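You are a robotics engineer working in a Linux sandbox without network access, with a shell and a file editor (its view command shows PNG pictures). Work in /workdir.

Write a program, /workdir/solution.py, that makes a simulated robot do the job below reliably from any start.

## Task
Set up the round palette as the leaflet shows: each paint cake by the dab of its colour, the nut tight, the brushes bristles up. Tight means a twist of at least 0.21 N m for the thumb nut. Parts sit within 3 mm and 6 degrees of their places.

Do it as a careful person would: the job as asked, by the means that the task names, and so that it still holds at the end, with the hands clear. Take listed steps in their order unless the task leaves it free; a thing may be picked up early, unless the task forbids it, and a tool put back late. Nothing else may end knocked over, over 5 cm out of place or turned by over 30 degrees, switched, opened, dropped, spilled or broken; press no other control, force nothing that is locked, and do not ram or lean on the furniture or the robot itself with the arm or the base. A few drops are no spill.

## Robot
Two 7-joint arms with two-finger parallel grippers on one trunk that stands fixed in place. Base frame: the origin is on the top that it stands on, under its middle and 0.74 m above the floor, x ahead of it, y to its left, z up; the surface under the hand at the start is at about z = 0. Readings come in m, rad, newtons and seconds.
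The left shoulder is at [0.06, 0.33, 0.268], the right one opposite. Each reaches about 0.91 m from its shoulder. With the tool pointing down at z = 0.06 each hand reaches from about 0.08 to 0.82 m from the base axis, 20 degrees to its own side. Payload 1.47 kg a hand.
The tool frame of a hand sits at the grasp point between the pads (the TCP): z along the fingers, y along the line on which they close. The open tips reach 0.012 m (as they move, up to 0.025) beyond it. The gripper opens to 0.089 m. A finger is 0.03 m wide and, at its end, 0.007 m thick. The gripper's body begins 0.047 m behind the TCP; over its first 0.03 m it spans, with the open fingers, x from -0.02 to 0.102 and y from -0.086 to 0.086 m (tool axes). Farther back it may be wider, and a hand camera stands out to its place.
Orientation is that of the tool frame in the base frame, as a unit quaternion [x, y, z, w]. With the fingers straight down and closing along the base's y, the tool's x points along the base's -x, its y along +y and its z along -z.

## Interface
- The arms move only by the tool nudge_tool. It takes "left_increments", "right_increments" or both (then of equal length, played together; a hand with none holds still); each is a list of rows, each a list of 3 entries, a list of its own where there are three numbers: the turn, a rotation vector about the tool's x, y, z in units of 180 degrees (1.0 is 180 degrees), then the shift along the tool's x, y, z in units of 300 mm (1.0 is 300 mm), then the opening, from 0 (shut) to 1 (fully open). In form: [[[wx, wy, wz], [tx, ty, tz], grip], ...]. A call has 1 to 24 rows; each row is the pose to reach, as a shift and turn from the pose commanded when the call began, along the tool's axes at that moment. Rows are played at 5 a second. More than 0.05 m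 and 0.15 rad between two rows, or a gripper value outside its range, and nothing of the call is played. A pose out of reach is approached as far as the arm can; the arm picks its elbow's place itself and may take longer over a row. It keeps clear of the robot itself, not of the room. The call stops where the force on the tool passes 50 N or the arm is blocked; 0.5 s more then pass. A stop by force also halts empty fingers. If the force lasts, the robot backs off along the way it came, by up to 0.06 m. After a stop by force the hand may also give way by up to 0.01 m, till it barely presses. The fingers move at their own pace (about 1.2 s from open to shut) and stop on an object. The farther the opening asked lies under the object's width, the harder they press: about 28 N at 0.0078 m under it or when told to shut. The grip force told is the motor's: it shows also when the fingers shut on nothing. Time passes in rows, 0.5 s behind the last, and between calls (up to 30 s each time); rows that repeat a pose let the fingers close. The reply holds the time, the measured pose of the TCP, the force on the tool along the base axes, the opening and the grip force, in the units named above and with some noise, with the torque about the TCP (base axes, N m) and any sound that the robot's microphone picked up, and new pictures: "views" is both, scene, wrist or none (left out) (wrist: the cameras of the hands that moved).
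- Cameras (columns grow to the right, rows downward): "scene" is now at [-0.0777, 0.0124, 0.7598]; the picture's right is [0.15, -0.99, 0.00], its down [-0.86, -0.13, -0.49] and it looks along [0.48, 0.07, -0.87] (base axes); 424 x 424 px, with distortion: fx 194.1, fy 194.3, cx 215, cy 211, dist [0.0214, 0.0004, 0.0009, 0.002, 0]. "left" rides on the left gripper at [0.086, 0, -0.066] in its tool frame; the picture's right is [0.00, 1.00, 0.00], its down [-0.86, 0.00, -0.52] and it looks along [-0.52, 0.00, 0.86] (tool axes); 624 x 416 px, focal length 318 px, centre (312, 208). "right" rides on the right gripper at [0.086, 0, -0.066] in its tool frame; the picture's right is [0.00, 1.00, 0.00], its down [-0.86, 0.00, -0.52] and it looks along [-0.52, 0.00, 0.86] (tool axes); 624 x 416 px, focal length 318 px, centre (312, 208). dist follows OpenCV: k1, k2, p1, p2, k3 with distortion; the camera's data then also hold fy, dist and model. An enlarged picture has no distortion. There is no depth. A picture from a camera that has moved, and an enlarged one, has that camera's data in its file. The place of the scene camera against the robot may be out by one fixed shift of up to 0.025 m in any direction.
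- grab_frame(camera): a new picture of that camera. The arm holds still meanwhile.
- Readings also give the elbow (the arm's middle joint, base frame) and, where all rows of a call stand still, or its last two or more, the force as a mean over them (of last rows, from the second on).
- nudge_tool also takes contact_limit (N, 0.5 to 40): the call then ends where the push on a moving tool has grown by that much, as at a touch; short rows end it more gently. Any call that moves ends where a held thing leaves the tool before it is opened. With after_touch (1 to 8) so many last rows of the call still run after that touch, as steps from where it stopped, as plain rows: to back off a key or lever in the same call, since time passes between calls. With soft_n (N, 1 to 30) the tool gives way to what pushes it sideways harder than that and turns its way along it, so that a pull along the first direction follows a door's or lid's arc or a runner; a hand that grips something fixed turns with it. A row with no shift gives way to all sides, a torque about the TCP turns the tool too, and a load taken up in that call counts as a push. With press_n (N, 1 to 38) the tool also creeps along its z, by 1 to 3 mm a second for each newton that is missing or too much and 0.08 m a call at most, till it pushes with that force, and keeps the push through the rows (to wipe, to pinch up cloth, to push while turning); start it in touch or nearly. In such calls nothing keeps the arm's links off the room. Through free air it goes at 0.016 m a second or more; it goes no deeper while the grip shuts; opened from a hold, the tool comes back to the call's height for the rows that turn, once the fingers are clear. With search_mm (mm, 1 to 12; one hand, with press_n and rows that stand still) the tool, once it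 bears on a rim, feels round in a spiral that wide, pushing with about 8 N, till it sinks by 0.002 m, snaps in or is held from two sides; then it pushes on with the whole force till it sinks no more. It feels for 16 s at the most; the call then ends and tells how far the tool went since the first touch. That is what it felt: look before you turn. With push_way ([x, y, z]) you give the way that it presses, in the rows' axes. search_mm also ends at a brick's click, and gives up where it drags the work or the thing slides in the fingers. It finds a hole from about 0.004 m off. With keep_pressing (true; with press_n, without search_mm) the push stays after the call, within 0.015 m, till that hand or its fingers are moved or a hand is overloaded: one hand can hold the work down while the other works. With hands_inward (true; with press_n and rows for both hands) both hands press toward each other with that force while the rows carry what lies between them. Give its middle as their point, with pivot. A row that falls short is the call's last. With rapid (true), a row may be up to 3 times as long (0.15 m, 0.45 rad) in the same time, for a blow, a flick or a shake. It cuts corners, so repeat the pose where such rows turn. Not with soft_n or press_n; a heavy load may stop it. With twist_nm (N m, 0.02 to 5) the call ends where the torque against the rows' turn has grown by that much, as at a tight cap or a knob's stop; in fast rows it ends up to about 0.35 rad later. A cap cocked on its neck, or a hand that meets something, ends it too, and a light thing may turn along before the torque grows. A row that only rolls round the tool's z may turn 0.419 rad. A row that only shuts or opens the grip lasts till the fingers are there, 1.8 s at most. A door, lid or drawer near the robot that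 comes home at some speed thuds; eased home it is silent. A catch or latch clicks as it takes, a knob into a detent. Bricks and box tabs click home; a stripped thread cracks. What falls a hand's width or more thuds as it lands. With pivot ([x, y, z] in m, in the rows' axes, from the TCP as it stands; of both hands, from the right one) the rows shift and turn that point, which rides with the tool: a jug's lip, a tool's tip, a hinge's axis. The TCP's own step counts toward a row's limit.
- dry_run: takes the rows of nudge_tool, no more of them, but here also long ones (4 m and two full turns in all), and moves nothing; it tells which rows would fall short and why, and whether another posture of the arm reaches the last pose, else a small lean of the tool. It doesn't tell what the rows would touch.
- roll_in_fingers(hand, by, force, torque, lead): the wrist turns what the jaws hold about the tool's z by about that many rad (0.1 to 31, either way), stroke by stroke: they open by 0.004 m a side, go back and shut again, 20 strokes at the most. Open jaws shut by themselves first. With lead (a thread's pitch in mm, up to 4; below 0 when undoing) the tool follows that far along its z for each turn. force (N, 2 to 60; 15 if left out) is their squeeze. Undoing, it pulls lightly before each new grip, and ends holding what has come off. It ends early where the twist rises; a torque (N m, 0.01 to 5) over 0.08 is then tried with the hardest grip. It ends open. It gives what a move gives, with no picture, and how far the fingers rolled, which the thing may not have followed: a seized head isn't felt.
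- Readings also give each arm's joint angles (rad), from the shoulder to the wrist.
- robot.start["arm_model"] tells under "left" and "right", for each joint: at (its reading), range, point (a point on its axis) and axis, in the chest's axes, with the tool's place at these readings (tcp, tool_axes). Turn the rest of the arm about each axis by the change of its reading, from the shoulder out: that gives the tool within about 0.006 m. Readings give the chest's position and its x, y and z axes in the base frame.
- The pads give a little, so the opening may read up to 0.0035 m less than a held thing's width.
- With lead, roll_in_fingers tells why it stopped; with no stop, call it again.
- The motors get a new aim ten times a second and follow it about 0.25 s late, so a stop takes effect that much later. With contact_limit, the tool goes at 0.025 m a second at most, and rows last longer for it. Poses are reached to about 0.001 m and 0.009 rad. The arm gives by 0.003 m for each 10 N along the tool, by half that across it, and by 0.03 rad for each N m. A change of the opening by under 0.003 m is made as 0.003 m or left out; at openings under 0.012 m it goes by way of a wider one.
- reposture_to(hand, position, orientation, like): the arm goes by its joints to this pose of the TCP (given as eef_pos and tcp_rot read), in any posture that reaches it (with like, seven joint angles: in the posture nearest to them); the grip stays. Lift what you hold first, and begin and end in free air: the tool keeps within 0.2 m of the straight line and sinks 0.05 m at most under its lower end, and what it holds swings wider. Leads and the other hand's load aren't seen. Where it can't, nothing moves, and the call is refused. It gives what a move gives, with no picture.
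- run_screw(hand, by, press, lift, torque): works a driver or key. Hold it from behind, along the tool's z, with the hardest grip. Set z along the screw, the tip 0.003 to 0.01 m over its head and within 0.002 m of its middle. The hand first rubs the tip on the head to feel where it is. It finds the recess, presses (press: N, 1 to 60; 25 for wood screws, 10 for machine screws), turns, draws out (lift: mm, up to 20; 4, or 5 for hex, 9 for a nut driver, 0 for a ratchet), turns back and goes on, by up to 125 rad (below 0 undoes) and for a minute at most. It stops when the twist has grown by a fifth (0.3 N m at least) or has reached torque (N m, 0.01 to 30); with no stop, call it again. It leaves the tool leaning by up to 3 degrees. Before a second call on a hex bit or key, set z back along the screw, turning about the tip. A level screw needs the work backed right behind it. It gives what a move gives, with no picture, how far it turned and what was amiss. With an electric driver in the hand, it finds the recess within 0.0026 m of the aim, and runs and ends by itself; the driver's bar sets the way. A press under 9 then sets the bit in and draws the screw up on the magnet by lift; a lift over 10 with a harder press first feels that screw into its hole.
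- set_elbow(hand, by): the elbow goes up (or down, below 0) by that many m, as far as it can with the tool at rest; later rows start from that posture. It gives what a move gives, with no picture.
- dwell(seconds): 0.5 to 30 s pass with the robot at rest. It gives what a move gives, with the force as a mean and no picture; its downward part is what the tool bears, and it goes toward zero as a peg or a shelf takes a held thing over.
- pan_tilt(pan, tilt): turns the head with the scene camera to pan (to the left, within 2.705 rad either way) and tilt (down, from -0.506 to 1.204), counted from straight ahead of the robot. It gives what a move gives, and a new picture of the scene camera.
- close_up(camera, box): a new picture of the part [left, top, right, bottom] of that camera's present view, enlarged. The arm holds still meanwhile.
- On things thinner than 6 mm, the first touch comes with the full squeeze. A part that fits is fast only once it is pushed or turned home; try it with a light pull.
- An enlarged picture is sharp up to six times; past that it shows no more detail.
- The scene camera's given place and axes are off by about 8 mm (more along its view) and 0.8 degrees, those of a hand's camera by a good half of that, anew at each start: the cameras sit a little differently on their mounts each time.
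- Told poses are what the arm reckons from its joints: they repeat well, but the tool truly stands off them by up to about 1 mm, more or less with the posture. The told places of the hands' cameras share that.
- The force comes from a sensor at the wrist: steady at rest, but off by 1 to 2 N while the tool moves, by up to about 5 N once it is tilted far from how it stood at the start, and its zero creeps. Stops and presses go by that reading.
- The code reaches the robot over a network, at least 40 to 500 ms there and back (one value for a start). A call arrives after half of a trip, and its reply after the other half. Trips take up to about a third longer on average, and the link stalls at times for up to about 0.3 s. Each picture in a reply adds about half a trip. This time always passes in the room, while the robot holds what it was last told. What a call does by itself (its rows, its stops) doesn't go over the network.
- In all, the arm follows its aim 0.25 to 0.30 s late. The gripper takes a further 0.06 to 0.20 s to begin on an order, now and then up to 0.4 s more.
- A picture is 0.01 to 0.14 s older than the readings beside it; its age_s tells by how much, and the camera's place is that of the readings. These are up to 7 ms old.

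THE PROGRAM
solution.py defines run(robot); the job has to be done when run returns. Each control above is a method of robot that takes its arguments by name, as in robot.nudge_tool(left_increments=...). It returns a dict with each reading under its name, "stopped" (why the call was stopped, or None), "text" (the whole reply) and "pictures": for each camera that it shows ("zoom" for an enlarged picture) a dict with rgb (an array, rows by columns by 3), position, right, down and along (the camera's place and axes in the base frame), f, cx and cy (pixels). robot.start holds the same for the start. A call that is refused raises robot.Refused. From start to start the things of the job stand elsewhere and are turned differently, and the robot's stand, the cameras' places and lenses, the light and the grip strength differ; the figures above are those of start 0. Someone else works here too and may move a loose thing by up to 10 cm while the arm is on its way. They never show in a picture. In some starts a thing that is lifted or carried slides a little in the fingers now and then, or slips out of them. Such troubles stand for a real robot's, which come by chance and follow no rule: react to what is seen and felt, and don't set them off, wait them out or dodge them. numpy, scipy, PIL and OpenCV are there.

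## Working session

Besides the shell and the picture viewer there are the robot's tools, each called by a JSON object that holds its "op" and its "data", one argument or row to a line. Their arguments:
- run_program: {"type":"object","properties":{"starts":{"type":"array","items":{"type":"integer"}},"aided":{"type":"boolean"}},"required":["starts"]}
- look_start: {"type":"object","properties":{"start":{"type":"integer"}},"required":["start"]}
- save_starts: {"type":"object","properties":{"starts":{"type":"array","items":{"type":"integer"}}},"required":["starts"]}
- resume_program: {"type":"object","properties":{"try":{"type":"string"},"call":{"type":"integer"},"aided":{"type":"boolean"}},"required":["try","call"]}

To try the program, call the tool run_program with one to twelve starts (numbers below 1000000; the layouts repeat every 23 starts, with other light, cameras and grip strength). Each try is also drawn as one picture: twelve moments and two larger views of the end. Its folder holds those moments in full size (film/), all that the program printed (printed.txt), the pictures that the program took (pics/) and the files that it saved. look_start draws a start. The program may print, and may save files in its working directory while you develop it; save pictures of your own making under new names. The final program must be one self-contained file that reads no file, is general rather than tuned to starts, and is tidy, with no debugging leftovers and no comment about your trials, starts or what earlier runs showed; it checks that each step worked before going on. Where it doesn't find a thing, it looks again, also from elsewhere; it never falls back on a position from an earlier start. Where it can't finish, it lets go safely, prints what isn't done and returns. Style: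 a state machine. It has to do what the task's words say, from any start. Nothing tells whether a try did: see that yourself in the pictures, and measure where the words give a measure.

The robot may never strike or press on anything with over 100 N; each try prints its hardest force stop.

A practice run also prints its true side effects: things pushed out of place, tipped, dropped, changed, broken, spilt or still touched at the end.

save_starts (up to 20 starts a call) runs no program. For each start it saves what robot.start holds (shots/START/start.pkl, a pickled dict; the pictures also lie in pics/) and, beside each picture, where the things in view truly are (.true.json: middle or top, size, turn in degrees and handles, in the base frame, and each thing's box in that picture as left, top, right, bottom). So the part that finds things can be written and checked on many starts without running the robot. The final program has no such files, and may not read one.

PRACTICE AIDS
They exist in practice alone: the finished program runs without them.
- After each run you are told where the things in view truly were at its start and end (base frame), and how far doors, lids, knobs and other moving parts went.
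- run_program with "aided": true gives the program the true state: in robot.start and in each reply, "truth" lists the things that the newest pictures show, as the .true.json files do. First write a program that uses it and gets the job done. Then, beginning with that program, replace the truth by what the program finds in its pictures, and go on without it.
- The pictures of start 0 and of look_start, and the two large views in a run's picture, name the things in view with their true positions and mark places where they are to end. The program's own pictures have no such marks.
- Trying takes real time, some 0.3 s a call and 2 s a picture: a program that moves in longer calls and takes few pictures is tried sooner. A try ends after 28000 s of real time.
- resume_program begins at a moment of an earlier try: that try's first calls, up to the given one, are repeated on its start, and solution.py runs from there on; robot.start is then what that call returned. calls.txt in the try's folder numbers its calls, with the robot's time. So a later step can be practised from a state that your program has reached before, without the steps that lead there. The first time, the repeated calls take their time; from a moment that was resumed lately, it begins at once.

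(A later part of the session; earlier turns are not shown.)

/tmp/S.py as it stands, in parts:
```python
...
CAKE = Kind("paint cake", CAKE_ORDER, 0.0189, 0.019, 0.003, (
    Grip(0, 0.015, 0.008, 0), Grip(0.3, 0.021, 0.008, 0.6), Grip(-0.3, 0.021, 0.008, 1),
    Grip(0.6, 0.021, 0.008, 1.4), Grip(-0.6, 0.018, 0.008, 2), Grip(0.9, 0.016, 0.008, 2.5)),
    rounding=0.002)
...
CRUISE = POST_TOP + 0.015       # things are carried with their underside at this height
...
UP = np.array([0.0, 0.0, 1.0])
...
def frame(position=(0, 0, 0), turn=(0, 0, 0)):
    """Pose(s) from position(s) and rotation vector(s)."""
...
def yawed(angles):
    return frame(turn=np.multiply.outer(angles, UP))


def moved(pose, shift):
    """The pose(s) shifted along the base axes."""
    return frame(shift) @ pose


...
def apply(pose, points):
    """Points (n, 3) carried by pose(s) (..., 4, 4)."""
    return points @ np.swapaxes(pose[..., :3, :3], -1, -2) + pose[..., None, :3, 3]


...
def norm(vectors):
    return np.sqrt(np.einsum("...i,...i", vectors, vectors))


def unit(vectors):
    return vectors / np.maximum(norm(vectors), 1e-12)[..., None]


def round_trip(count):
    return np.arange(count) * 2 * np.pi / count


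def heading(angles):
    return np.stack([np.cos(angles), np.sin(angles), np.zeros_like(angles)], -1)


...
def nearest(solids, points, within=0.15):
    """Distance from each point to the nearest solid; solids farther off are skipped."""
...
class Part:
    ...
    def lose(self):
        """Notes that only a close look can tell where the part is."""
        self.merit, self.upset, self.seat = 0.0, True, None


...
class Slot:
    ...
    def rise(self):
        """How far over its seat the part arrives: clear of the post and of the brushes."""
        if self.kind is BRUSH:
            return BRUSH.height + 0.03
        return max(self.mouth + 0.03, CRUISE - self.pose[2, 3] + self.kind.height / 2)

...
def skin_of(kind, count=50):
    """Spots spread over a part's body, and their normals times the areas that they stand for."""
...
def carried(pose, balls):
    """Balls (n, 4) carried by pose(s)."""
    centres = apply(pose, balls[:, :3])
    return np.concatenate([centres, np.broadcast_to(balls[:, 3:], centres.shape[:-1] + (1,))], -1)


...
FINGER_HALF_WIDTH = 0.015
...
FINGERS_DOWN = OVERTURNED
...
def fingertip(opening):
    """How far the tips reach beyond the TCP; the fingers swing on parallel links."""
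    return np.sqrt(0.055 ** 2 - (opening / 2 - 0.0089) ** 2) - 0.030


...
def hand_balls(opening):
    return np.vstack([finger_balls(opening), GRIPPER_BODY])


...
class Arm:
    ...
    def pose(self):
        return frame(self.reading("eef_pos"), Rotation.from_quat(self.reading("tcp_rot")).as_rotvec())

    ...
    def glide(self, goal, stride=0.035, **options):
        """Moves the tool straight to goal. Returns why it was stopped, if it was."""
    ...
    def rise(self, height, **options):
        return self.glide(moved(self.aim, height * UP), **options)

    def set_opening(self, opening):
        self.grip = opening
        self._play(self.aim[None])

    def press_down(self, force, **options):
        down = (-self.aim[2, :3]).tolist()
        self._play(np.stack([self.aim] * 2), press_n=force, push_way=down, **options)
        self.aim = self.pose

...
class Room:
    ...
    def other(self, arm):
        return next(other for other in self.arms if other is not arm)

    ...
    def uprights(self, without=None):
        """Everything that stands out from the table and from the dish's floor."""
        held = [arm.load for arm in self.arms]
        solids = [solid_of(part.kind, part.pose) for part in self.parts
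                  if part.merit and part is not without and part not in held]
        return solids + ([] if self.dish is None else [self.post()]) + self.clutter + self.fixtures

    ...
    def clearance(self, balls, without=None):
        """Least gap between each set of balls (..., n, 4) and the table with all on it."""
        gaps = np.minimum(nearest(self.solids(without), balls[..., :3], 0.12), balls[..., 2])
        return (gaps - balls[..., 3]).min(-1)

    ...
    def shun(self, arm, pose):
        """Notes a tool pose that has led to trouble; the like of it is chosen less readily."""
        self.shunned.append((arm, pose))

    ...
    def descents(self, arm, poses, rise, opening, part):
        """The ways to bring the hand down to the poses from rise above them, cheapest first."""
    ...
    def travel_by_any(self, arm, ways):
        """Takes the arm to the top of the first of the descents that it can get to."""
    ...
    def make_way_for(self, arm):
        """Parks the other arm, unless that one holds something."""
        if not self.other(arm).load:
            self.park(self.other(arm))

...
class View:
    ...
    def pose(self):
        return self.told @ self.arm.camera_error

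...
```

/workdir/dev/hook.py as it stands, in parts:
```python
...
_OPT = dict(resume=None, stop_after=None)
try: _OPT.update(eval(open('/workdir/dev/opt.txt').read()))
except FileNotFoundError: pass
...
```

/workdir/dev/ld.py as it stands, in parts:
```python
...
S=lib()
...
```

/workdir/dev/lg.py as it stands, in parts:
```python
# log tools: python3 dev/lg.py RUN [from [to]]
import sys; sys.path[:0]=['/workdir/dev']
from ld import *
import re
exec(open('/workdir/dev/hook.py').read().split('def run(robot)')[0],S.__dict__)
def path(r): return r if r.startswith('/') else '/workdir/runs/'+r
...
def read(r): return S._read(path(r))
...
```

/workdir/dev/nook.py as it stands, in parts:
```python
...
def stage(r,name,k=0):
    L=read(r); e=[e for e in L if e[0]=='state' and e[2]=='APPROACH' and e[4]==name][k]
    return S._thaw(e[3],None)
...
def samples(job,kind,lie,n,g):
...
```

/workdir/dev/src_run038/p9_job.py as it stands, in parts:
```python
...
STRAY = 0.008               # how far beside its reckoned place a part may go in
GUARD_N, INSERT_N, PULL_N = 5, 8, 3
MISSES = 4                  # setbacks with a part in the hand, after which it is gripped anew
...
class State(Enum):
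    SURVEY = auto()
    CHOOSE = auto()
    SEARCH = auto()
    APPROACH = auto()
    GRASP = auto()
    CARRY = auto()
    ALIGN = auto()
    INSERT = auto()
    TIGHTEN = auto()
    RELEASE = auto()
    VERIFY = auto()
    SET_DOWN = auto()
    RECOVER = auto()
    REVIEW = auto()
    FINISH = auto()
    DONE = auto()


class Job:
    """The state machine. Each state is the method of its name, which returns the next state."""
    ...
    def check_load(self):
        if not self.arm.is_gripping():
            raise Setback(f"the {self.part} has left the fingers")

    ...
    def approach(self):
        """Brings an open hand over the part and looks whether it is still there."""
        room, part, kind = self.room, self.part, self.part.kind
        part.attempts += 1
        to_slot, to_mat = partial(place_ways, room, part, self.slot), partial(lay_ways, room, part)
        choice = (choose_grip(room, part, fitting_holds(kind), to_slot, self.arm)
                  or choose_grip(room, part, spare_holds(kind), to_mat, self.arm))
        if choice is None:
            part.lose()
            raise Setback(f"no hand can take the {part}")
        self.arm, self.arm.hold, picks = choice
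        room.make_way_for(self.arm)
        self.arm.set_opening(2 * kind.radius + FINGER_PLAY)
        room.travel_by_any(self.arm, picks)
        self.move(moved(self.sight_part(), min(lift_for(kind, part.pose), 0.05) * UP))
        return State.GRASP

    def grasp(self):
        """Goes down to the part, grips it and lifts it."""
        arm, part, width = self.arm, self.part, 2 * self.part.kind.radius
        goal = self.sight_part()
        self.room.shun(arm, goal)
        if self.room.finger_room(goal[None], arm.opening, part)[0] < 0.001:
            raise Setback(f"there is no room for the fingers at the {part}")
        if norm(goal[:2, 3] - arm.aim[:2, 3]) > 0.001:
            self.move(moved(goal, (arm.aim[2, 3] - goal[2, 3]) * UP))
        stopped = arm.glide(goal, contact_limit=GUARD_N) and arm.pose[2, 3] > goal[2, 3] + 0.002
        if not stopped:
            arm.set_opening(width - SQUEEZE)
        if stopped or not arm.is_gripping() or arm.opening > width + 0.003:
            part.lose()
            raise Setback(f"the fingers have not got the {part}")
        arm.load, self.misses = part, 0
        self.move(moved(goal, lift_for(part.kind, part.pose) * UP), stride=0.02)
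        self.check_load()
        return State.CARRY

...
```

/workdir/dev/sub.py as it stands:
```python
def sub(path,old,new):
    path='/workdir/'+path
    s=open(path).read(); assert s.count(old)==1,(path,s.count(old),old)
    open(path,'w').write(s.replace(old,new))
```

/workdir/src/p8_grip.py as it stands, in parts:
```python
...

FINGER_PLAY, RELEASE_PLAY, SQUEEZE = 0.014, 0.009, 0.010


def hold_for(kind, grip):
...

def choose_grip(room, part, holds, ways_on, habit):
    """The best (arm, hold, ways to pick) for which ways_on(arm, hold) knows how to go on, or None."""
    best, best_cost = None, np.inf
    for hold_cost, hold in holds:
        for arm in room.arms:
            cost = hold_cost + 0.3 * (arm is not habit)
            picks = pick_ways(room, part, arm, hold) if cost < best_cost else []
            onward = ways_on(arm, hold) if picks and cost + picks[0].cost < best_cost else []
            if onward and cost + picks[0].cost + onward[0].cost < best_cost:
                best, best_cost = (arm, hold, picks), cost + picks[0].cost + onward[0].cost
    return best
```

```bash
cd /workdir && cat > /tmp/ed3.py <<'E'
import sys; sys.path[:0]=['/workdir/dev']
from sub import sub
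sub('src/p8_grip.py','''FINGER_PLAY, RELEASE_PLAY, SQUEEZE = 0.014, 0.009, 0.010
''','''FINGER_PLAY, RELEASE_PLAY, SQUEEZE = 0.014, 0.009, 0.010
DRAG = 0.016                # how far a part that is hemmed in is drawn at one go
''')
sub('src/p8_grip.py','''def choose_grip(room, part, holds, ways_on, habit):''','''def drag_ways(room, part, arm):
    """The shift that gets a part most room, and the ways to set shut fingertips on its top for it."""
    spots = apply(part.pose, skin_of(part.kind, 200)[0])
    top = spots[spots[:, 2] > spots[:, 2].max() - 0.001].mean(0)
    shifts = DRAG * heading(round_trip(24))
    shift = shifts[nearest(room.uprights(part), part.pose[:3, 3] + shifts).argmax()]
    tips = [frame(turn=(0, pitch, 0)) @ frame((np.sign(pitch) * FINGER_HALF_WIDTH, 0, -fingertip(0)))
            for pitch in (0, 0.3, -0.3)]
    tools = moved(yawed(round_trip(12))[:, None] @ FINGERS_DOWN @ tips, top).reshape(-1, 4, 4)
    clear = room.clearance(carried(moved(tools, shift), hand_balls(0)), part) > 0
    return shift, room.descents(arm, tools[clear], CRUISE - top[2], 0, part)


def choose_grip(room, part, holds, ways_on, habit):''')
E
cat > /tmp/t.py <<'E'
import sys; sys.path[:0]=['/workdir/dev']
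from lg import *
for pitch in (0,.3,-.3):
    t=S.FINGERS_DOWN@S.frame(turn=(0,pitch,0))@S.frame((np.sign(pitch)*S.FINGER_HALF_WIDTH,0,-S.fingertip(0)))
    print(pitch,S.apply(t,np.array([(x,0,S.fingertip(0)) for x in(-.015,.015)])).round(4).tolist(),t[:3,2])
E
python3 /tmp/ed3.py; python3 /tmp/t.py; grep -l "no hand can" runs/0[23]*/printed.txt | tr '\n' ' '; sed -n '/def seek/,/^    def /p;/def notice/,/^    def /p' src/p7_eyes.py
```

```text
0 [[-0.015, 0.0, 0.0], [0.015, 0.0, 0.0]] [ 0. -0. -1.]
0.3 [[0.0, 0.0, 0.0], [0.0287, 0.0, 0.0089]] [ 0.2955 -0.     -0.9553]
-0.3 [[-0.0287, 0.0, 0.0089], [0.0, 0.0, 0.0]] [-0.2955 -0.     -0.9553]
runs/024_start2/printed.txt runs/024_start4/printed.txt runs/028_start96/printed.txt runs/038_start2019/printed.txt     def notice(self, views, reach, centre=None):
        """Updates the loose parts by what the views show near centre, or near their middles.

        An upset part is left to seek, save a sleeve that stands: that shows too little colour.
        """
        room = self.room
        for kind in KINDS:
            loose = [part for part in room.loose() if part.kind is kind]
            upset = {part.colour for part in loose if part.upset and kind is not SLEEVE}
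            rests = [part.rest for part in room.parts if part.rest and kind is not BRUSH]
            found = distinct(kind, [
                sighting for view in views if loose
                for sighting in sightings(view, kind, view.middle if centre is None else centre, reach)
                if room.is_on_mat(sighting.pose[:3, 3]) and nearest(rests, sighting.pose[:3, 3]) > 0])
            for colour in dict.fromkeys(part.colour for part in loose):
                alike = [part for part in loose if part.colour == colour]
                recalled = [self.recall(views, part) for part in alike]
                if colour in upset:
                    for part, sighting in zip(alike, recalled):
                        room.note(part, sighting)
                else:
                    pool = [sighting for sighting in found if sighting.colour == colour] + recalled
                    for part, sighting in allotment(alike, distinct(kind, pool)[:len(alike)]):
                        room.note(part, sighting)

    def seek(self, view, part, tried):
    def seek(self, view, part, tried):
        """Looks closely at the patches of a lost part's colour in a view, until it is found.

        tried lists the places that have been looked at in vain.
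        """
        room = self.room
        known, alike = room.uprights(), room.look_alikes(part.colour)
        wide = redraw(view, part.colour, known, alike)
        hints = [hint for hint in patches(wide, part.kind) if room.mat_margin(hint) > -0.02
                 and all(norm(hint - place) > 0.02 for place in tried)][:6]
        guesses = [locate([view], [wide], part, hint, known) for hint in hints]
        for guess in distinct(part.kind, [guess for guess in guesses if guess.merit > 0.45])[:3]:
            hint, close = hints[guesses.index(guess)], []
            tried.append(hint)
            middle = view.on_level(view.pixels(guess.pose[:3, 3]), HINT_LEVEL)
            for _ in range(3):
                close.append(self.look_at(view.arm, middle, 0.2, 0.15, close))
            redrawn = [redraw(each, part.colour, known, alike) for each in close]
            found = locate([view, *close], [wide, *redrawn], part, hint, known)
            if found.merit > 0.65:
                part.upset = True
                room.note(part, found)
                return


def allotment(parts, found):
    """Pairs each of these like parts with the sighting that is nearest to it, or with None."""
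    gaps = [[1.0 if part.pose is None else norm(part.pose[:3, 3] - sighting.pose[:3, 3])
             for sighting in found] for part in parts]
    chosen = dict(zip(*linear_sum_assignment(np.reshape(gaps, (len(parts), len(found))))))
    return [(part, found[chosen[row]] if row in chosen else None) for row, part in enumerate(parts)]
```

```bash
cd /workdir && cat > /tmp/ed4.py <<'E'
import sys; sys.path[:0]=['/workdir/dev']
from sub import sub
sub('src/p8_grip.py','DRAG = 0.016                # how far','DRAG_LENGTH = 0.016         # how far')
s=open('/workdir/src/p8_grip.py').read()
a=s.index('def drag_ways'); b=s.index('def choose_grip')
s=s[:a]+'''def way_out(room, part):
    """The short shift that gets a part farthest from what stands round it."""
    shifts = DRAG_LENGTH * heading(round_trip(24))
    return shifts[nearest(room.uprights(part), part.pose[:3, 3] + shifts).argmax()]


def drag_ways(room, part, arm, shift):
    """The ways to set shut fingertips on a part's top, with room to draw it by shift."""
    spots = apply(part.pose, skin_of(part.kind, 200)[0])
    top = spots[spots[:, 2] > spots[:, 2].max() - 0.001].mean(0)
    tips = [frame(turn=(0, pitch, 0)) @ frame((np.sign(pitch) * FINGER_HALF_WIDTH, 0, -fingertip(0)))
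            for pitch in (0, 0.3, -0.3)]
    tools = moved(yawed(round_trip(12))[:, None] @ FINGERS_DOWN @ tips, top).reshape(-1, 4, 4)
    clear = room.clearance(carried(moved(tools, shift), hand_balls(0)), part) > 0
    return room.descents(arm, tools[clear], CRUISE, 0, part)


'''+s[b:]
open('/workdir/src/p8_grip.py','w').write(s)
sub('src/p9_job.py','''    GRASP = auto()
''','''    DRAG = auto()
    GRASP = auto()
''')
sub('src/p9_job.py','''        if choice is None:
            part.lose()
''','''        if choice is None and part.upset:
            return State.DRAG
        if choice is None:
            part.lose()
''')
sub('src/p9_job.py','''    def grasp(self):
''','''    def drag(self):
        """Draws a part that no hand can take into the open, with the fingertips on its top."""
        room, part = self.room, self.part
        print(f"drag: the {part} is hemmed in")
        shift = way_out(room, part)
        if not drag_ways(room, part, self.arm, shift):
            self.arm = room.other(self.arm)
        arm, ways = self.arm, drag_ways(room, part, self.arm, shift)
        part.lose()
        room.make_way_for(arm)
        arm.set_opening(0)
        room.shun(arm, room.travel_by_any(arm, ways).top)
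        if arm.rise(-CRUISE - 0.004, stride=0.01, contact_limit=DRAG_N):
            arm.press_down(DRAG_N)
            arm.glide(moved(arm.aim, shift), stride=0.004, contact_limit=GUARD_N)
        return State.RECOVER

    def grasp(self):
''')
sub('src/p9_job.py','GUARD_N, INSERT_N, PULL_N = 5, 8, 3','GUARD_N, INSERT_N, PULL_N, DRAG_N = 5, 8, 3, 3')
# forced drops on the way, over the dish
open('/workdir/dev/hook.py','a').write('''
if _OPT.get('flings'):
    _carry = Job.carry; _fseen = []; _fplan = []; _rng = []
    def _flinging(self):
        if not _fplan:
            g = np.random.default_rng(int(abs(self.room.dish[0, 3]) * 1e7)); _rng.append(g)
            _fplan.extend([-1, *g.choice(np.arange(3, 12), _OPT['flings'][0], replace=False)])
            for n, p in zip((12 + 2 * g.integers(2), 13, 15, 17 + g.integers(4)), _OPT['flings'][1:]):
                if g.random() < p: _fplan.append(n)
        out = _carry(self); n = self.slots.index(self.slot)
        if n in _fplan and n not in _fseen and out is State.ALIGN:
            _fseen.append(n); arm = self.arm; grip = arm.grip; g = _rng[0]
            here = (arm.aim @ arm.hold)[:3, 3] * [1, 1, 0]; back = unit(self.part.pose[:3, 3] * [1, 1, 0] - here)
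            if self.part.kind is CAKE: back = unit(self.room.dish[:3, 3] * [1, 1, 0] - here + g.normal(0, .06, 3) * [1, 1, 0])
            start = moved(arm.aim, back * g.uniform(0.06, 0.12) + 0.01 * UP); arm.glide(start)
            arm.grip = 2 * self.part.kind.radius + 0.01
            arm.glide(moved(start, -back * 0.06), stride=0.02); arm.set_opening(grip)
            print('FLING', self.part); self.check_load()
        return out
    Job.carry = _flinging
''')
open('/workdir/dev/opt.txt','w').write("dict(setbacks=14, flings=(2,0.3,0,1,0.5))")
E
python3 /tmp/ed4.py; cat > dev/nook3.py <<'E'
import sys,time; sys.path[:0]=['/workdir/dev']
from nook import *
g=np.random.default_rng(0)
for r in ('036_start1007','036_start1009'):
    for name,lies in (('thumb nut',('lie','tilt')),('beige paint cake',('lie',)),('spacer sleeve',('lie',))):
        for lie in lies:
            job=stage(r,name); room,part=job.room,job.part; out=[]
            for p in samples(job,part.kind,lie,10,g):
                part.pose=room.dish@p; part.merit=1; sh=S.way_out(room,part)
                out.append(f"{S.norm(p[:2,3])*1000:.0f}>{S.norm((part.pose[:3,3]+sh-room.dish[:3,3])[:2])*1000:.0f}:"+'/'.join(str(len(S.drag_ways(room,part,a,sh))) for a in room.arms))
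            print(r,name,lie,*out,flush=True)
E
python3 dev/nook3.py; cat dev/build.sh
```

```text
036_start1007 thumb nut lie 65>52:47/67 53>56:7/14 68>53:57/94 68>57:38/51 64>55:37/51 56>55:22/26 65>51:58/60 47>51:0/0 67>53:56/103 42>53:0/0
036_start1007 thumb nut tilt 69>54:46/92 67>56:84/88 67>56:59/86 55>54:8/14 47>51:17/28 49>55:17/26 59>52:48/66 44>50:0/0 63>53:57/66 64>55:37/68
036_start1007 beige paint cake lie 62>52:195/233 60>45:112/211 50>44:157/178 42>44:108/143 43>42:83/159 24>40:24/23 60>48:198/235 41>43:100/145 60>45:123/209 60>48:198/235
036_start1007 spacer sleeve lie 53>51:99/126 56>52:118/126 55>54:84/151 49>55:76/154 54>52:114/153 53>54:113/152 50>50:119/143 54>53:127/137 52>55:136/150 52>52:118/129
036_start1009 thumb nut lie 44>53:12/10 65>56:80/72 67>52:83/76 68>53:95/97 66>56:90/82 66>53:110/101 54>53:14/13 52>54:12/13 67>52:34/32 46>53:0/0
036_start1009 thumb nut tilt 47>57:23/24 67>57:93/84 58>55:51/52 67>54:117/116 64>54:104/103 71>58:85/79 67>57:75/74 66>53:68/69 36>52:0/0 67>54:117/116
036_start1009 beige paint cake lie 45>40:123/124 61>51:233/198 60>45:217/211 45>41:138/128 61>46:228/193 61>46:229/224 53>42:166/153 49>43:159/154 61>45:223/218 62>47:228/192
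036_start1009 spacer sleeve lie 51>56:157/155 59>53:170/163 55>54:142/140 53>51:141/125 56>54:151/138 43>52:150/136 55>53:148/138 51>54:153/140 47>57:156/153 57>55:146/143
#!/bin/bash
# concatenates the parts (and optional extra files) into solution.py
cd /workdir; python3 - "$@" <<'P'
import sys,glob
open('solution.py','w').write('\n\n\n'.join(open(f).read().strip('\n') for f in sorted(glob.glob('src/p*.py'))+sys.argv[1:])+'\n')
P
```

```bash
cd /workdir && bash dev/build.sh dev/hook.py && python3 -c "import ast;ast.parse(open('solution.py').read())" && cat dev/opt.txt
```

```text
dict(setbacks=14, flings=(2,0.3,0,1,0.5))
```

{"op": "run_program", "data": {
  "starts": [3000,3001,3002,3003,3004,3005,3006,3007,3008,3009,3010,3011],
  "aided": false
}}

```text
start 3000: the program ran to its end; ended at 2809 s after 1496 calls; force stops 0; side effects: none; picture: runs/039_start3000/film.png
truly, at the start (base frame, m): palette dish middle [0.224, -0.01, 0.05], turned -90.0 degrees; yellow paint cake middle [0.402, 0.092, 0.01], turned -92.0 degrees; orange paint cake middle [0.153, 0.166, 0.01], turned -99.0 degrees; red paint cake middle [-0.012, -0.23, 0.01], turned 175.0 degrees; pink paint cake middle [0.234, -0.288, 0.01], turned 103.0 degrees; purple paint cake middle [0.311, -0.299, 0.01], turned -65.0 degrees; blue paint cake middle [0.228, -0.212, 0.01], turned -91.0 degrees; teal paint cake middle [0.403, 0.169, 0.01], turned 28.0 degrees; green paint cake middle [0.028, -0.167, 0.01], turned -54.0 degrees; beige paint cake middle [0.153, 0.247, 0.01], turned -99.0 degrees; brown paint cake middle [0.305, 0.234, 0.01], turned -103.0 degrees; grey paint cake middle [0.333, -0.196, 0.01], turned 36.0 degrees; black paint cake middle [0.245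, 0.171, 0.01], turned -85.0 degrees; brush plate middle [0.442, 0.25, 0.007], turned -90.0 degrees; brush plate middle [-0.023, 0.209, 0.007], turned 90.0 degrees; spacer sleeve middle [0.43, -0.268, 0.025], turned 111.0 degrees
truly, at the end (base frame, m): palette dish middle [0.224, -0.01, 0.05], turned -91.0 degrees; yellow paint cake middle [0.319, -0.012, 0.022], turned 17.0 degrees; orange paint cake middle [0.306, -0.059, 0.022], turned -172.0 degrees; red paint cake middle [0.27, -0.093, 0.022], turned 91.0 degrees; pink paint cake middle [0.223, -0.105, 0.022], turned 170.0 degrees; purple paint cake middle [0.175, -0.091, 0.022], turned -33.0 degrees; blue paint cake middle [0.141, -0.057, 0.022], turned 97.0 degrees; teal paint cake middle [0.129, -0.009, 0.022], turned -137.0 degrees; green paint cake middle [0.143, 0.039, 0.022], turned 126.0 degrees; beige paint cake middle [0.178, 0.073, 0.022], turned -45.0 degrees; brown paint cake middle [0.225, 0.085, 0.022], turned -56.0 degrees; grey paint cake middle [0.273, 0.071, 0.022], turned 94.0 degrees; black paint cake middle [0.307, 0.036, 0.022], turned 37.0 degrees; brush plate middle [0.224, -0.01, 0.019], turned -180.0 degrees; brush plate middle [0.224, -0.01, 0.083], turned -87.0 degrees; spacer sleeve middle [0.225, -0.01, 0.051], turned 81.0 degrees
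FLING yellow paint cake
carry: the yellow paint cake has left the fingers
insert: the green paint cake stopped 4.6 mm over its seat
FLING blue paint cake
carry: the blue paint cake has left the fingers
FLING thumb nut
carry: the thumb nut has left the fingers
insert: the thumb nut stopped -0.7 mm over its seat
insert: the thumb nut stopped -1.6 mm over its seat
insert: the thumb nut stopped -1.5 mm over its seat
insert: the thumb nut stopped -1.4 mm over its seat
align: the dish is not where it was
FLING brush
carry: the brush has left the fingers
search: the brush is not to be found
search: the brush is not to be found
search: the brush is not to be found
search: the brush is not to be found
search: the brush is not to be found
search: the brush is not to be found
search: the brush is not to be found
search: the brush is not to be found
search: the brush is not to be found
search: the brush is not to be found
search: the brush is not to be found
search: the brush is not to be found
search: the brush is not to be found
DEV STOP
calls 1496 sim 2809 real 4010 cpu 551

start 3001: the program ran to its end; ended at 570 s after 325 calls; force stops 0; side effects: none; picture: runs/039_start3001/film.png
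truly, at the start (base frame, m): palette dish middle [0.35, -0.22, 0.05], turned -90.0 degrees; yellow paint cake middle [0.37, -0.024, 0.01], turned -95.0 degrees; orange paint cake middle [0.19, -0.046, 0.01], turned -104.0 degrees; purple paint cake middle [0.496, -0.413, 0.01], turned -98.0 degrees; blue paint cake middle [0.316, -0.393, 0.01], turned 178.0 degrees; teal paint cake middle [0.394, 0.091, 0.01], turned 75.0 degrees; green paint cake middle [0.168, -0.327, 0.01], turned 5.0 degrees; beige paint cake middle [0.089, -0.082, 0.01], turned -63.0 degrees; brown paint cake middle [0.193, 0.034, 0.01], turned -93.0 degrees; grey paint cake middle [0.419, -0.437, 0.01], turned -79.0 degrees; black paint cake middle [0.297, -0.015, 0.01], turned -70.0 degrees; brush plate middle [0.458, -0.023, 0.007], turned -104.0 degrees; brush plate middle [0.522, 0.078, 0.007], turned 178.0 degrees; spacer sleeve middle [0.522, -0.575, 0.025], turned 92.0 degrees; class brush middle [0.325, 0.204, 0.018], turned -99.0 degrees; class brush middle [0.318, 0.16, 0.018], turned -99.0 degrees
truly, at the end (base frame, m): palette dish middle [0.35, -0.22, 0.05], turned -90.0 degrees; yellow paint cake middle [0.446, -0.22, 0.022], turned -133.0 degrees; orange paint cake middle [0.433, -0.268, 0.022], turned 124.0 degrees; red paint cake middle [0.398, -0.302, 0.022], turned 16.0 degrees; pink paint cake middle [0.35, -0.316, 0.022], turned -171.0 degrees; purple paint cake middle [0.303, -0.303, 0.022], turned -85.0 degrees; blue paint cake middle [0.268, -0.268, 0.022], turned -61.0 degrees; teal paint cake middle [0.256, -0.22, 0.022], turned 114.0 degrees; green paint cake middle [0.268, -0.173, 0.022], turned 74.0 degrees; beige paint cake middle [0.089, -0.082, 0.01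], turned -63.0 degrees; brown paint cake middle [0.231, 0.162, 0.019], turned 92.0 degrees; grey paint cake middle [0.398, -0.138, 0.022], turned 144.0 degrees; black paint cake middle [0.432, -0.173, 0.022], turned -51.0 degrees; brush plate middle [0.458, -0.023, 0.007], turned -104.0 degrees; brush plate middle [0.522, 0.078, 0.007], turned 178.0 degrees; spacer sleeve middle [0.522, -0.575, 0.025], turned 92.0 degrees
grasp: the yellow paint cake is not where it was
FLING grey paint cake
carry: the grey paint cake has left the fingers
FLING brown paint cake
carry: the brown paint cake has left the fingers
approach: the left arm cannot get to where it is wanted
approach: the left arm cannot get to where it is wanted
approach: the left arm cannot get to where it is wanted
approach: the left arm cannot get to where it is wanted
approach: the left arm cannot get to where it is wanted
approach: the left arm cannot get to where it is wanted
approach: the left arm cannot get to where it is wanted
approach: the left arm cannot get to where it is wanted
approach: the left arm cannot get to where it is wanted
approach: the left arm cannot get to where it is wanted
approach: the left arm cannot get to where it is wanted
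approach: the left arm cannot get to where it is wanted
approach: the left arm cannot get to where it is wanted
DEV STOP
calls 325 sim 570 real 800 cpu 73

start 3002: the program ran to its end; ended at 1734 s after 807 calls; force stops 0; side effects: none; picture: runs/039_start3002/film.png
truly, at the start (base frame, m): palette dish middle [0.35, 0.08, 0.05], turned -90.0 degrees; yellow paint cake middle [0.384, 0.258, 0.01], turned -41.0 degrees; orange paint cake middle [0.213, 0.264, 0.01], turned -109.0 degrees; red paint cake middle [0.229, -0.163, 0.01], turned -41.0 degrees; pink paint cake middle [0.295, -0.197, 0.01], turned -93.0 degrees; purple paint cake middle [0.359, -0.199, 0.01], turned -76.0 degrees; blue paint cake middle [0.437, -0.136, 0.01], turned -95.0 degrees; teal paint cake middle [0.415, 0.361, 0.01], turned -77.0 degrees; green paint cake middle [0.173, 0.049, 0.01], turned -8.0 degrees; beige paint cake middle [0.139, 0.204, 0.01], turned 46.0 degrees; brown paint cake middle [0.327, 0.35, 0.01], turned -73.0 degrees; grey paint cake middle [0.317, -0.107, 0.01], turned -82.0 degrees; black paint cake middle [0.295, 0.257, 0.01], turned -63.0 degrees; brush plate middle [0.502, 0.263, 0.007], turned -84.0 degrees; brush plate middle [0.487, 0.342, 0.007], turned 88.0 degrees; spacer sleeve middle [0.533, 0.086, 0.025], turned 172.0 degrees
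truly, at the end (base frame, m): palette dish middle [0.348, 0.077, 0.05], turned -90.0 degrees; yellow paint cake middle [0.443, 0.078, 0.022], turned -61.0 degrees; orange paint cake middle [0.43, 0.03, 0.022], turned -55.0 degrees; red paint cake middle [0.396, -0.005, 0.022], turned -45.0 degrees; pink paint cake middle [0.348, -0.018, 0.022], turned 129.0 degrees; purple paint cake middle [0.301, -0.005, 0.022], turned -138.0 degrees; blue paint cake middle [0.266, 0.03, 0.022], turned -177.0 degrees; teal paint cake middle [0.253, 0.077, 0.022], turned 86.0 degrees; green paint cake middle [0.265, 0.125, 0.022], turned 42.0 degrees; beige paint cake middle [0.3, 0.159, 0.022], turned 176.0 degrees; brown paint cake middle [0.347, 0.172, 0.022], turned -28.0 degrees; grey paint cake middle [0.395, 0.16, 0.022], turned -28.0 degrees; black paint cake middle [0.43, 0.124, 0.022], turned -147.0 degrees; brush plate middle [0.347, 0.077, 0.019], turned -89.0 degrees; brush plate middle [0.348, 0.077, 0.083], turned -91.0 degrees; spacer sleeve middle [0.348, 0.078, 0.051], turned 89.0 degrees
grasp: the fingers have not got the blue paint cake
FLING purple paint cake
carry: the purple paint cake has left the fingers
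FLING black paint cake
carry: the black paint cake has left the fingers
FLING brush plate
carry: the brush plate has left the fingers
align: as the brush plate sits in the fingers, they have no room
FLING thumb nut
carry: the thumb nut has left the fingers
align: the dish is not where it was
insert: the thumb nut stopped -3.4 mm over its seat
insert: the thumb nut stopped -3.8 mm over its seat
insert: the thumb nut stopped -3.7 mm over its seat
align: the dish is not where it was
the palette is set up
calls 807 sim 1734 real 2899 cpu 229

start 3003: the program ran to its end; ended at 1743 s after 902 calls; force stops 0; side effects: none; picture: runs/039_start3003/film.png
truly, at the start (base frame, m): palette dish middle [0.35, -0.22, 0.05], turned -90.0 degrees; yellow paint cake middle [0.399, -0.04, 0.01], turned -113.0 degrees; orange paint cake middle [0.182, -0.041, 0.01], turned -45.0 degrees; red paint cake middle [0.13, -0.403, 0.01], turned -9.0 degrees; pink paint cake middle [0.228, -0.5, 0.01], turned 15.0 degrees; purple paint cake middle [0.301, -0.485, 0.01], turned 162.0 degrees; blue paint cake middle [0.307, -0.418, 0.01], turned -86.0 degrees; teal paint cake middle [0.444, 0.058, 0.01], turned -109.0 degrees; green paint cake middle [0.165, -0.28, 0.01], turned -101.0 degrees; beige paint cake middle [0.18, 0.027, 0.01], turned -97.0 degrees; brown paint cake middle [0.248, 0.042, 0.01], turned -72.0 degrees; grey paint cake middle [0.447, -0.433, 0.01], turned -114.0 degrees; black paint cake middle [0.254, -0.034, 0.01], turned -72.0 degrees; brush plate middle [0.531, -0.034, 0.007], turned -77.0 degrees; brush plate middle [0.576, 0.095, 0.007], turned -73.0 degrees; spacer sleeve middle [0.361, -0.431, 0.025], turned 37.0 degrees
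truly, at the end (base frame, m): palette dish middle [0.35, -0.22, 0.05], turned -90.0 degrees; yellow paint cake middle [0.445, -0.22, 0.022], turned 57.0 degrees; orange paint cake middle [0.432, -0.268, 0.022], turned -119.0 degrees; red paint cake middle [0.398, -0.302, 0.022], turned 68.0 degrees; pink paint cake middle [0.35, -0.316, 0.022], turned 68.0 degrees; purple paint cake middle [0.303, -0.302, 0.022], turned -158.0 degrees; blue paint cake middle [0.267, -0.268, 0.022], turned -43.0 degrees; teal paint cake middle [0.255, -0.219, 0.022], turned 80.0 degrees; green paint cake middle [0.268, -0.172, 0.022], turned -59.0 degrees; beige paint cake middle [0.303, -0.137, 0.022], turned 19.0 degrees; brown paint cake middle [0.35, -0.125, 0.022], turned 77.0 degrees; grey paint cake middle [0.397, -0.138, 0.022], turned 73.0 degrees; black paint cake middle [0.433, -0.172, 0.022], turned 90.0 degrees; brush plate middle [0.35, -0.22, 0.083], turned -89.0 degrees; brush plate middle [0.35, -0.22, 0.019], turned 90.0 degrees; spacer sleeve middle [0.35, -0.219, 0.051], turned -135.0 degrees
FLING yellow paint cake
carry: the yellow paint cake has left the fingers
grasp: the right hand was stopped: stopped in row 6 (right hand): the held thing left the tool; the commanded pose is now the measured one
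FLING grey paint cake
carry: the grey paint cake has left the fingers
FLING brush plate
carry: the brush plate has left the fingers
FLING thumb nut
carry: the thumb nut has left the fingers
verify: the thumb nut does not sit in its place
insert: the brush stopped 75.0 mm over its seat
insert: the brush stopped 77.2 mm over its seat
FLING brush
carry: the brush has left the fingers
verify: the brush does not sit in its place
drag: the brush is hemmed in
drag: the left arm cannot get to where it is wanted
drag: the brush is hemmed in
drag: the left arm cannot get to where it is wanted
drag: the brush is hemmed in
drag: the left arm cannot get to where it is wanted
drag: the brush is hemmed in
drag: the left arm cannot get to where it is wanted
drag: the brush is hemmed in
drag: the left arm cannot get to where it is wanted
drag: the brush is hemmed in
drag: the left arm cannot get to where it is wanted
drag: the brush is hemmed in
drag: the left arm cannot get to where it is wanted
drag: the brush is hemmed in
drag: the left arm cannot get to where it is wanted
drag: the brush is hemmed in
drag: the left arm cannot get to where it is wanted
drag: the brush is hemmed in
drag: the left arm cannot get to where it is wanted
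drag: the brush is hemmed in
drag: the left arm cannot get to where it is wanted
drag: the brush is hemmed in
drag: the left arm cannot get to where it is wanted
drag: the brush is hemmed in
drag: the left arm cannot get to where it is wanted
drag: the brush is hemmed in
drag: the left arm cannot get to where it is wanted
DEV STOP
calls 902 sim 1743 real 2672 cpu 351

start 3004: the program ran to its end; ended at 1867 s after 753 calls; force stops 0; side effects: none; picture: runs/039_start3004/film.png
truly, at the start (base frame, m): palette dish middle [0.347, 0.09, 0.05], turned -90.0 degrees; yellow paint cake middle [0.435, 0.279, 0.01], turned -60.0 degrees; orange paint cake middle [0.083, 0.17, 0.01], turned 127.0 degrees; red paint cake middle [0.152, -0.161, 0.01], turned 61.0 degrees; pink paint cake middle [0.223, -0.169, 0.01], turned -88.0 degrees; purple paint cake middle [0.465, -0.151, 0.01], turned -92.0 degrees; blue paint cake middle [0.23, -0.103, 0.01], turned -86.0 degrees; teal paint cake middle [0.397, 0.368, 0.01], turned -84.0 degrees; green paint cake middle [0.143, -0.07, 0.01], turned 83.0 degrees; beige paint cake middle [0.157, 0.281, 0.01], turned 146.0 degrees; brown paint cake middle [0.371, 0.294, 0.01], turned 14.0 degrees; grey paint cake middle [0.372, -0.095, 0.01], turned -114.0 degrees; black paint cake middle [0.301, 0.297, 0.01], turned -84.0 degrees; brush plate middle [0.16, 0.092, 0.007], turned -97.0 degrees; brush plate middle [0.167, 0.414, 0.007], turned -21.0 degrees; spacer sleeve middle [0.465, -0.263, 0.025], turned 143.0 degrees
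truly, at the end (base frame, m): palette dish middle [0.347, 0.09, 0.05], turned -90.0 degrees; yellow paint cake middle [0.442, 0.091, 0.022], turned -42.0 degrees; orange paint cake middle [0.429, 0.044, 0.022], turned -171.0 degrees; red paint cake middle [0.395, 0.009, 0.022], turned -28.0 degrees; pink paint cake middle [0.347, -0.004, 0.022], turned -113.0 degrees; purple paint cake middle [0.3, 0.008, 0.022], turned -108.0 degrees; blue paint cake middle [0.265, 0.042, 0.022], turned -9.0 degrees; teal paint cake middle [0.252, 0.09, 0.022], turned -56.0 degrees; green paint cake middle [0.265, 0.138, 0.022], turned -55.0 degrees; beige paint cake middle [0.299, 0.173, 0.022], turned -168.0 degrees; brown paint cake middle [0.347, 0.186, 0.022], turned 50.0 degrees; grey paint cake middle [0.394, 0.173, 0.022], turned -91.0 degrees; black paint cake middle [0.429, 0.138, 0.022], turned 54.0 degrees; brush plate middle [0.347, 0.09, 0.083], turned 180.0 degrees; brush plate middle [0.347, 0.09, 0.019], turned 180.0 degrees; spacer sleeve middle [0.347, 0.091, 0.051], turned 55.0 degrees
FLING teal paint cake
carry: the teal paint cake has left the fingers
FLING blue paint cake
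carry: the blue paint cake has left the fingers
verify: the blue paint cake does not sit in its place
FLING thumb nut
carry: the thumb nut has left the fingers
grasp: the left hand was stopped: stopped in row 6 (left hand): the held thing left the tool; the commanded pose is now the measured one
align: the dish is not where it was
insert: the thumb nut has slid past its place
align: the dish is not where it was
the palette is set up
calls 753 sim 1867 real 2811 cpu 274

start 3005: the program ran to its end; ended at 1214 s after 620 calls; force stops 0; side effects: none; picture: runs/039_start3005/film.png
truly, at the start (base frame, m): palette dish middle [0.377, 0.07, 0.05], turned -92.0 degrees; yellow paint cake middle [0.362, 0.255, 0.01], turned -85.0 degrees; orange paint cake middle [0.193, 0.195, 0.01], turned -111.0 degrees; red paint cake middle [0.217, -0.194, 0.01], turned -69.0 degrees; pink paint cake middle [0.381, -0.174, 0.01], turned -153.0 degrees; purple paint cake middle [0.525, -0.164, 0.01], turned 94.0 degrees; blue paint cake middle [0.312, -0.137, 0.01], turned -88.0 degrees; teal paint cake middle [0.398, 0.322, 0.01], turned 12.0 degrees; green paint cake middle [0.129, -0.045, 0.01], turned -125.0 degrees; beige paint cake middle [0.186, 0.292, 0.01], turned 129.0 degrees; brown paint cake middle [0.327, 0.332, 0.01], turned -80.0 degrees; grey paint cake middle [0.39, -0.112, 0.01], turned -95.0 degrees; black paint cake middle [0.27, 0.293, 0.01], turned -179.0 degrees; brush plate middle [0.473, 0.26, 0.007], turned -88.0 degrees; brush plate middle [0.61, 0.327, 0.007], turned -102.0 degrees; spacer sleeve middle [0.198, -0.023, 0.025], turned -103.0 degrees
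truly, at the end (base frame, m): palette dish middle [0.329, 0.072, 0.05], turned -89.0 degrees; yellow paint cake middle [0.424, 0.074, 0.022], turned -169.0 degrees; orange paint cake middle [0.412, 0.026, 0.022], turned -127.0 degrees; red paint cake middle [0.378, -0.01, 0.022], turned -76.0 degrees; pink paint cake middle [0.33, -0.023, 0.022], turned 127.0 degrees; purple paint cake middle [0.283, -0.011, 0.022], turned -33.0 degrees; blue paint cake middle [0.247, 0.023, 0.022], turned -152.0 degrees; teal paint cake middle [0.233, 0.07, 0.022], turned -2.0 degrees; green paint cake middle [0.245, 0.118, 0.022], turned -135.0 degrees; beige paint cake middle [0.279, 0.153, 0.022], turned 167.0 degrees; brown paint cake middle [0.327, 0.167, 0.022], turned 10.0 degrees; grey paint cake middle [0.375, 0.155, 0.022], turned -162.0 degrees; black paint cake middle [0.41, 0.121, 0.022], turned 57.0 degrees; brush plate middle [0.329, 0.072, 0.083], turned -88.0 degrees; brush plate middle [0.328, 0.072, 0.019], turned -176.0 degrees; spacer sleeve middle [0.329, 0.072, 0.051], turned -36.0 degrees
FLING yellow paint cake
carry: the yellow paint cake has left the fingers
FLING purple paint cake
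carry: the purple paint cake has left the fingers
FLING thumb nut
carry: the thumb nut has left the fingers
the palette is set up
calls 620 sim 1214 real 1931 cpu 127

start 3006: the program ran to its end; ended at 1643 s after 750 calls; force stops 0; side effects: none; picture: runs/039_start3006/film.png
truly, at the start (base frame, m): palette dish middle [0.362, 0.064, 0.05], turned -90.0 degrees; yellow paint cake middle [0.403, 0.269, 0.01], turned 156.0 degrees; orange paint cake middle [0.028, 0.177, 0.01], turned -173.0 degrees; red paint cake middle [0.101, -0.164, 0.01], turned -125.0 degrees; pink paint cake middle [0.293, -0.179, 0.01], turned -73.0 degrees; purple paint cake middle [0.405, -0.191, 0.01], turned -78.0 degrees; blue paint cake middle [0.274, -0.116, 0.01], turned -95.0 degrees; teal paint cake middle [0.387, 0.377, 0.01], turned -70.0 degrees; green paint cake middle [0.173, -0.117, 0.01], turned -24.0 degrees; beige paint cake middle [0.186, 0.293, 0.01], turned -49.0 degrees; brown paint cake middle [0.325, 0.362, 0.01], turned -88.0 degrees; grey paint cake middle [0.452, -0.116, 0.01], turned -102.0 degrees; black paint cake middle [0.171, 0.204, 0.01], turned 179.0 degrees; brush plate middle [0.52, 0.318, 0.007], turned 6.0 degrees; brush plate middle [0.524, 0.416, 0.007], turned -65.0 degrees; spacer sleeve middle [0.412, -0.246, 0.025], turned 118.0 degrees
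truly, at the end (base frame, m): palette dish middle [0.362, 0.065, 0.05], turned -90.0 degrees; yellow paint cake middle [0.457, 0.065, 0.022], turned -130.0 degrees; orange paint cake middle [0.444, 0.017, 0.022], turned -114.0 degrees; red paint cake middle [0.41, -0.017, 0.022], turned 147.0 degrees; pink paint cake middle [0.362, -0.03, 0.022], turned 14.0 degrees; purple paint cake middle [0.314, -0.017, 0.022], turned -57.0 degrees; blue paint cake middle [0.279, 0.018, 0.022], turned -154.0 degrees; teal paint cake middle [0.266, 0.065, 0.022], turned 44.0 degrees; green paint cake middle [0.279, 0.112, 0.022], turned 13.0 degrees; beige paint cake middle [0.314, 0.147, 0.022], turned -16.0 degrees; brown paint cake middle [0.362, 0.16, 0.022], turned 15.0 degrees; grey paint cake middle [0.409, 0.148, 0.022], turned -98.0 degrees; black paint cake middle [0.444, 0.113, 0.022], turned -164.0 degrees; brush plate middle [0.362, 0.065, 0.019], turned 0.0 degrees; brush plate middle [0.362, 0.065, 0.083], turned 0.0 degrees; spacer sleeve middle [0.362, 0.065, 0.051], turned 118.0 degrees
grasp: the red paint cake is not where it was
approach: the red paint cake is not where it was
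FLING yellow paint cake
carry: the yellow paint cake has left the fingers
verify: the yellow paint cake does not sit in its place
FLING blue paint cake
carry: the blue paint cake has left the fingers
FLING thumb nut
carry: the thumb nut has left the fingers
drag: the thumb nut is hemmed in
drag: the thumb nut is hemmed in
drag: the thumb nut is hemmed in
drag: the thumb nut is hemmed in
drag: the thumb nut is hemmed in
drag: the thumb nut is hemmed in
align: the dish is not where it was
the palette is set up
calls 750 sim 1643 real 2470 cpu 248

start 3007: the program ran to its end; ended at 1880 s after 918 calls; force stops 0; side effects: none; picture: runs/039_start3007/film.png
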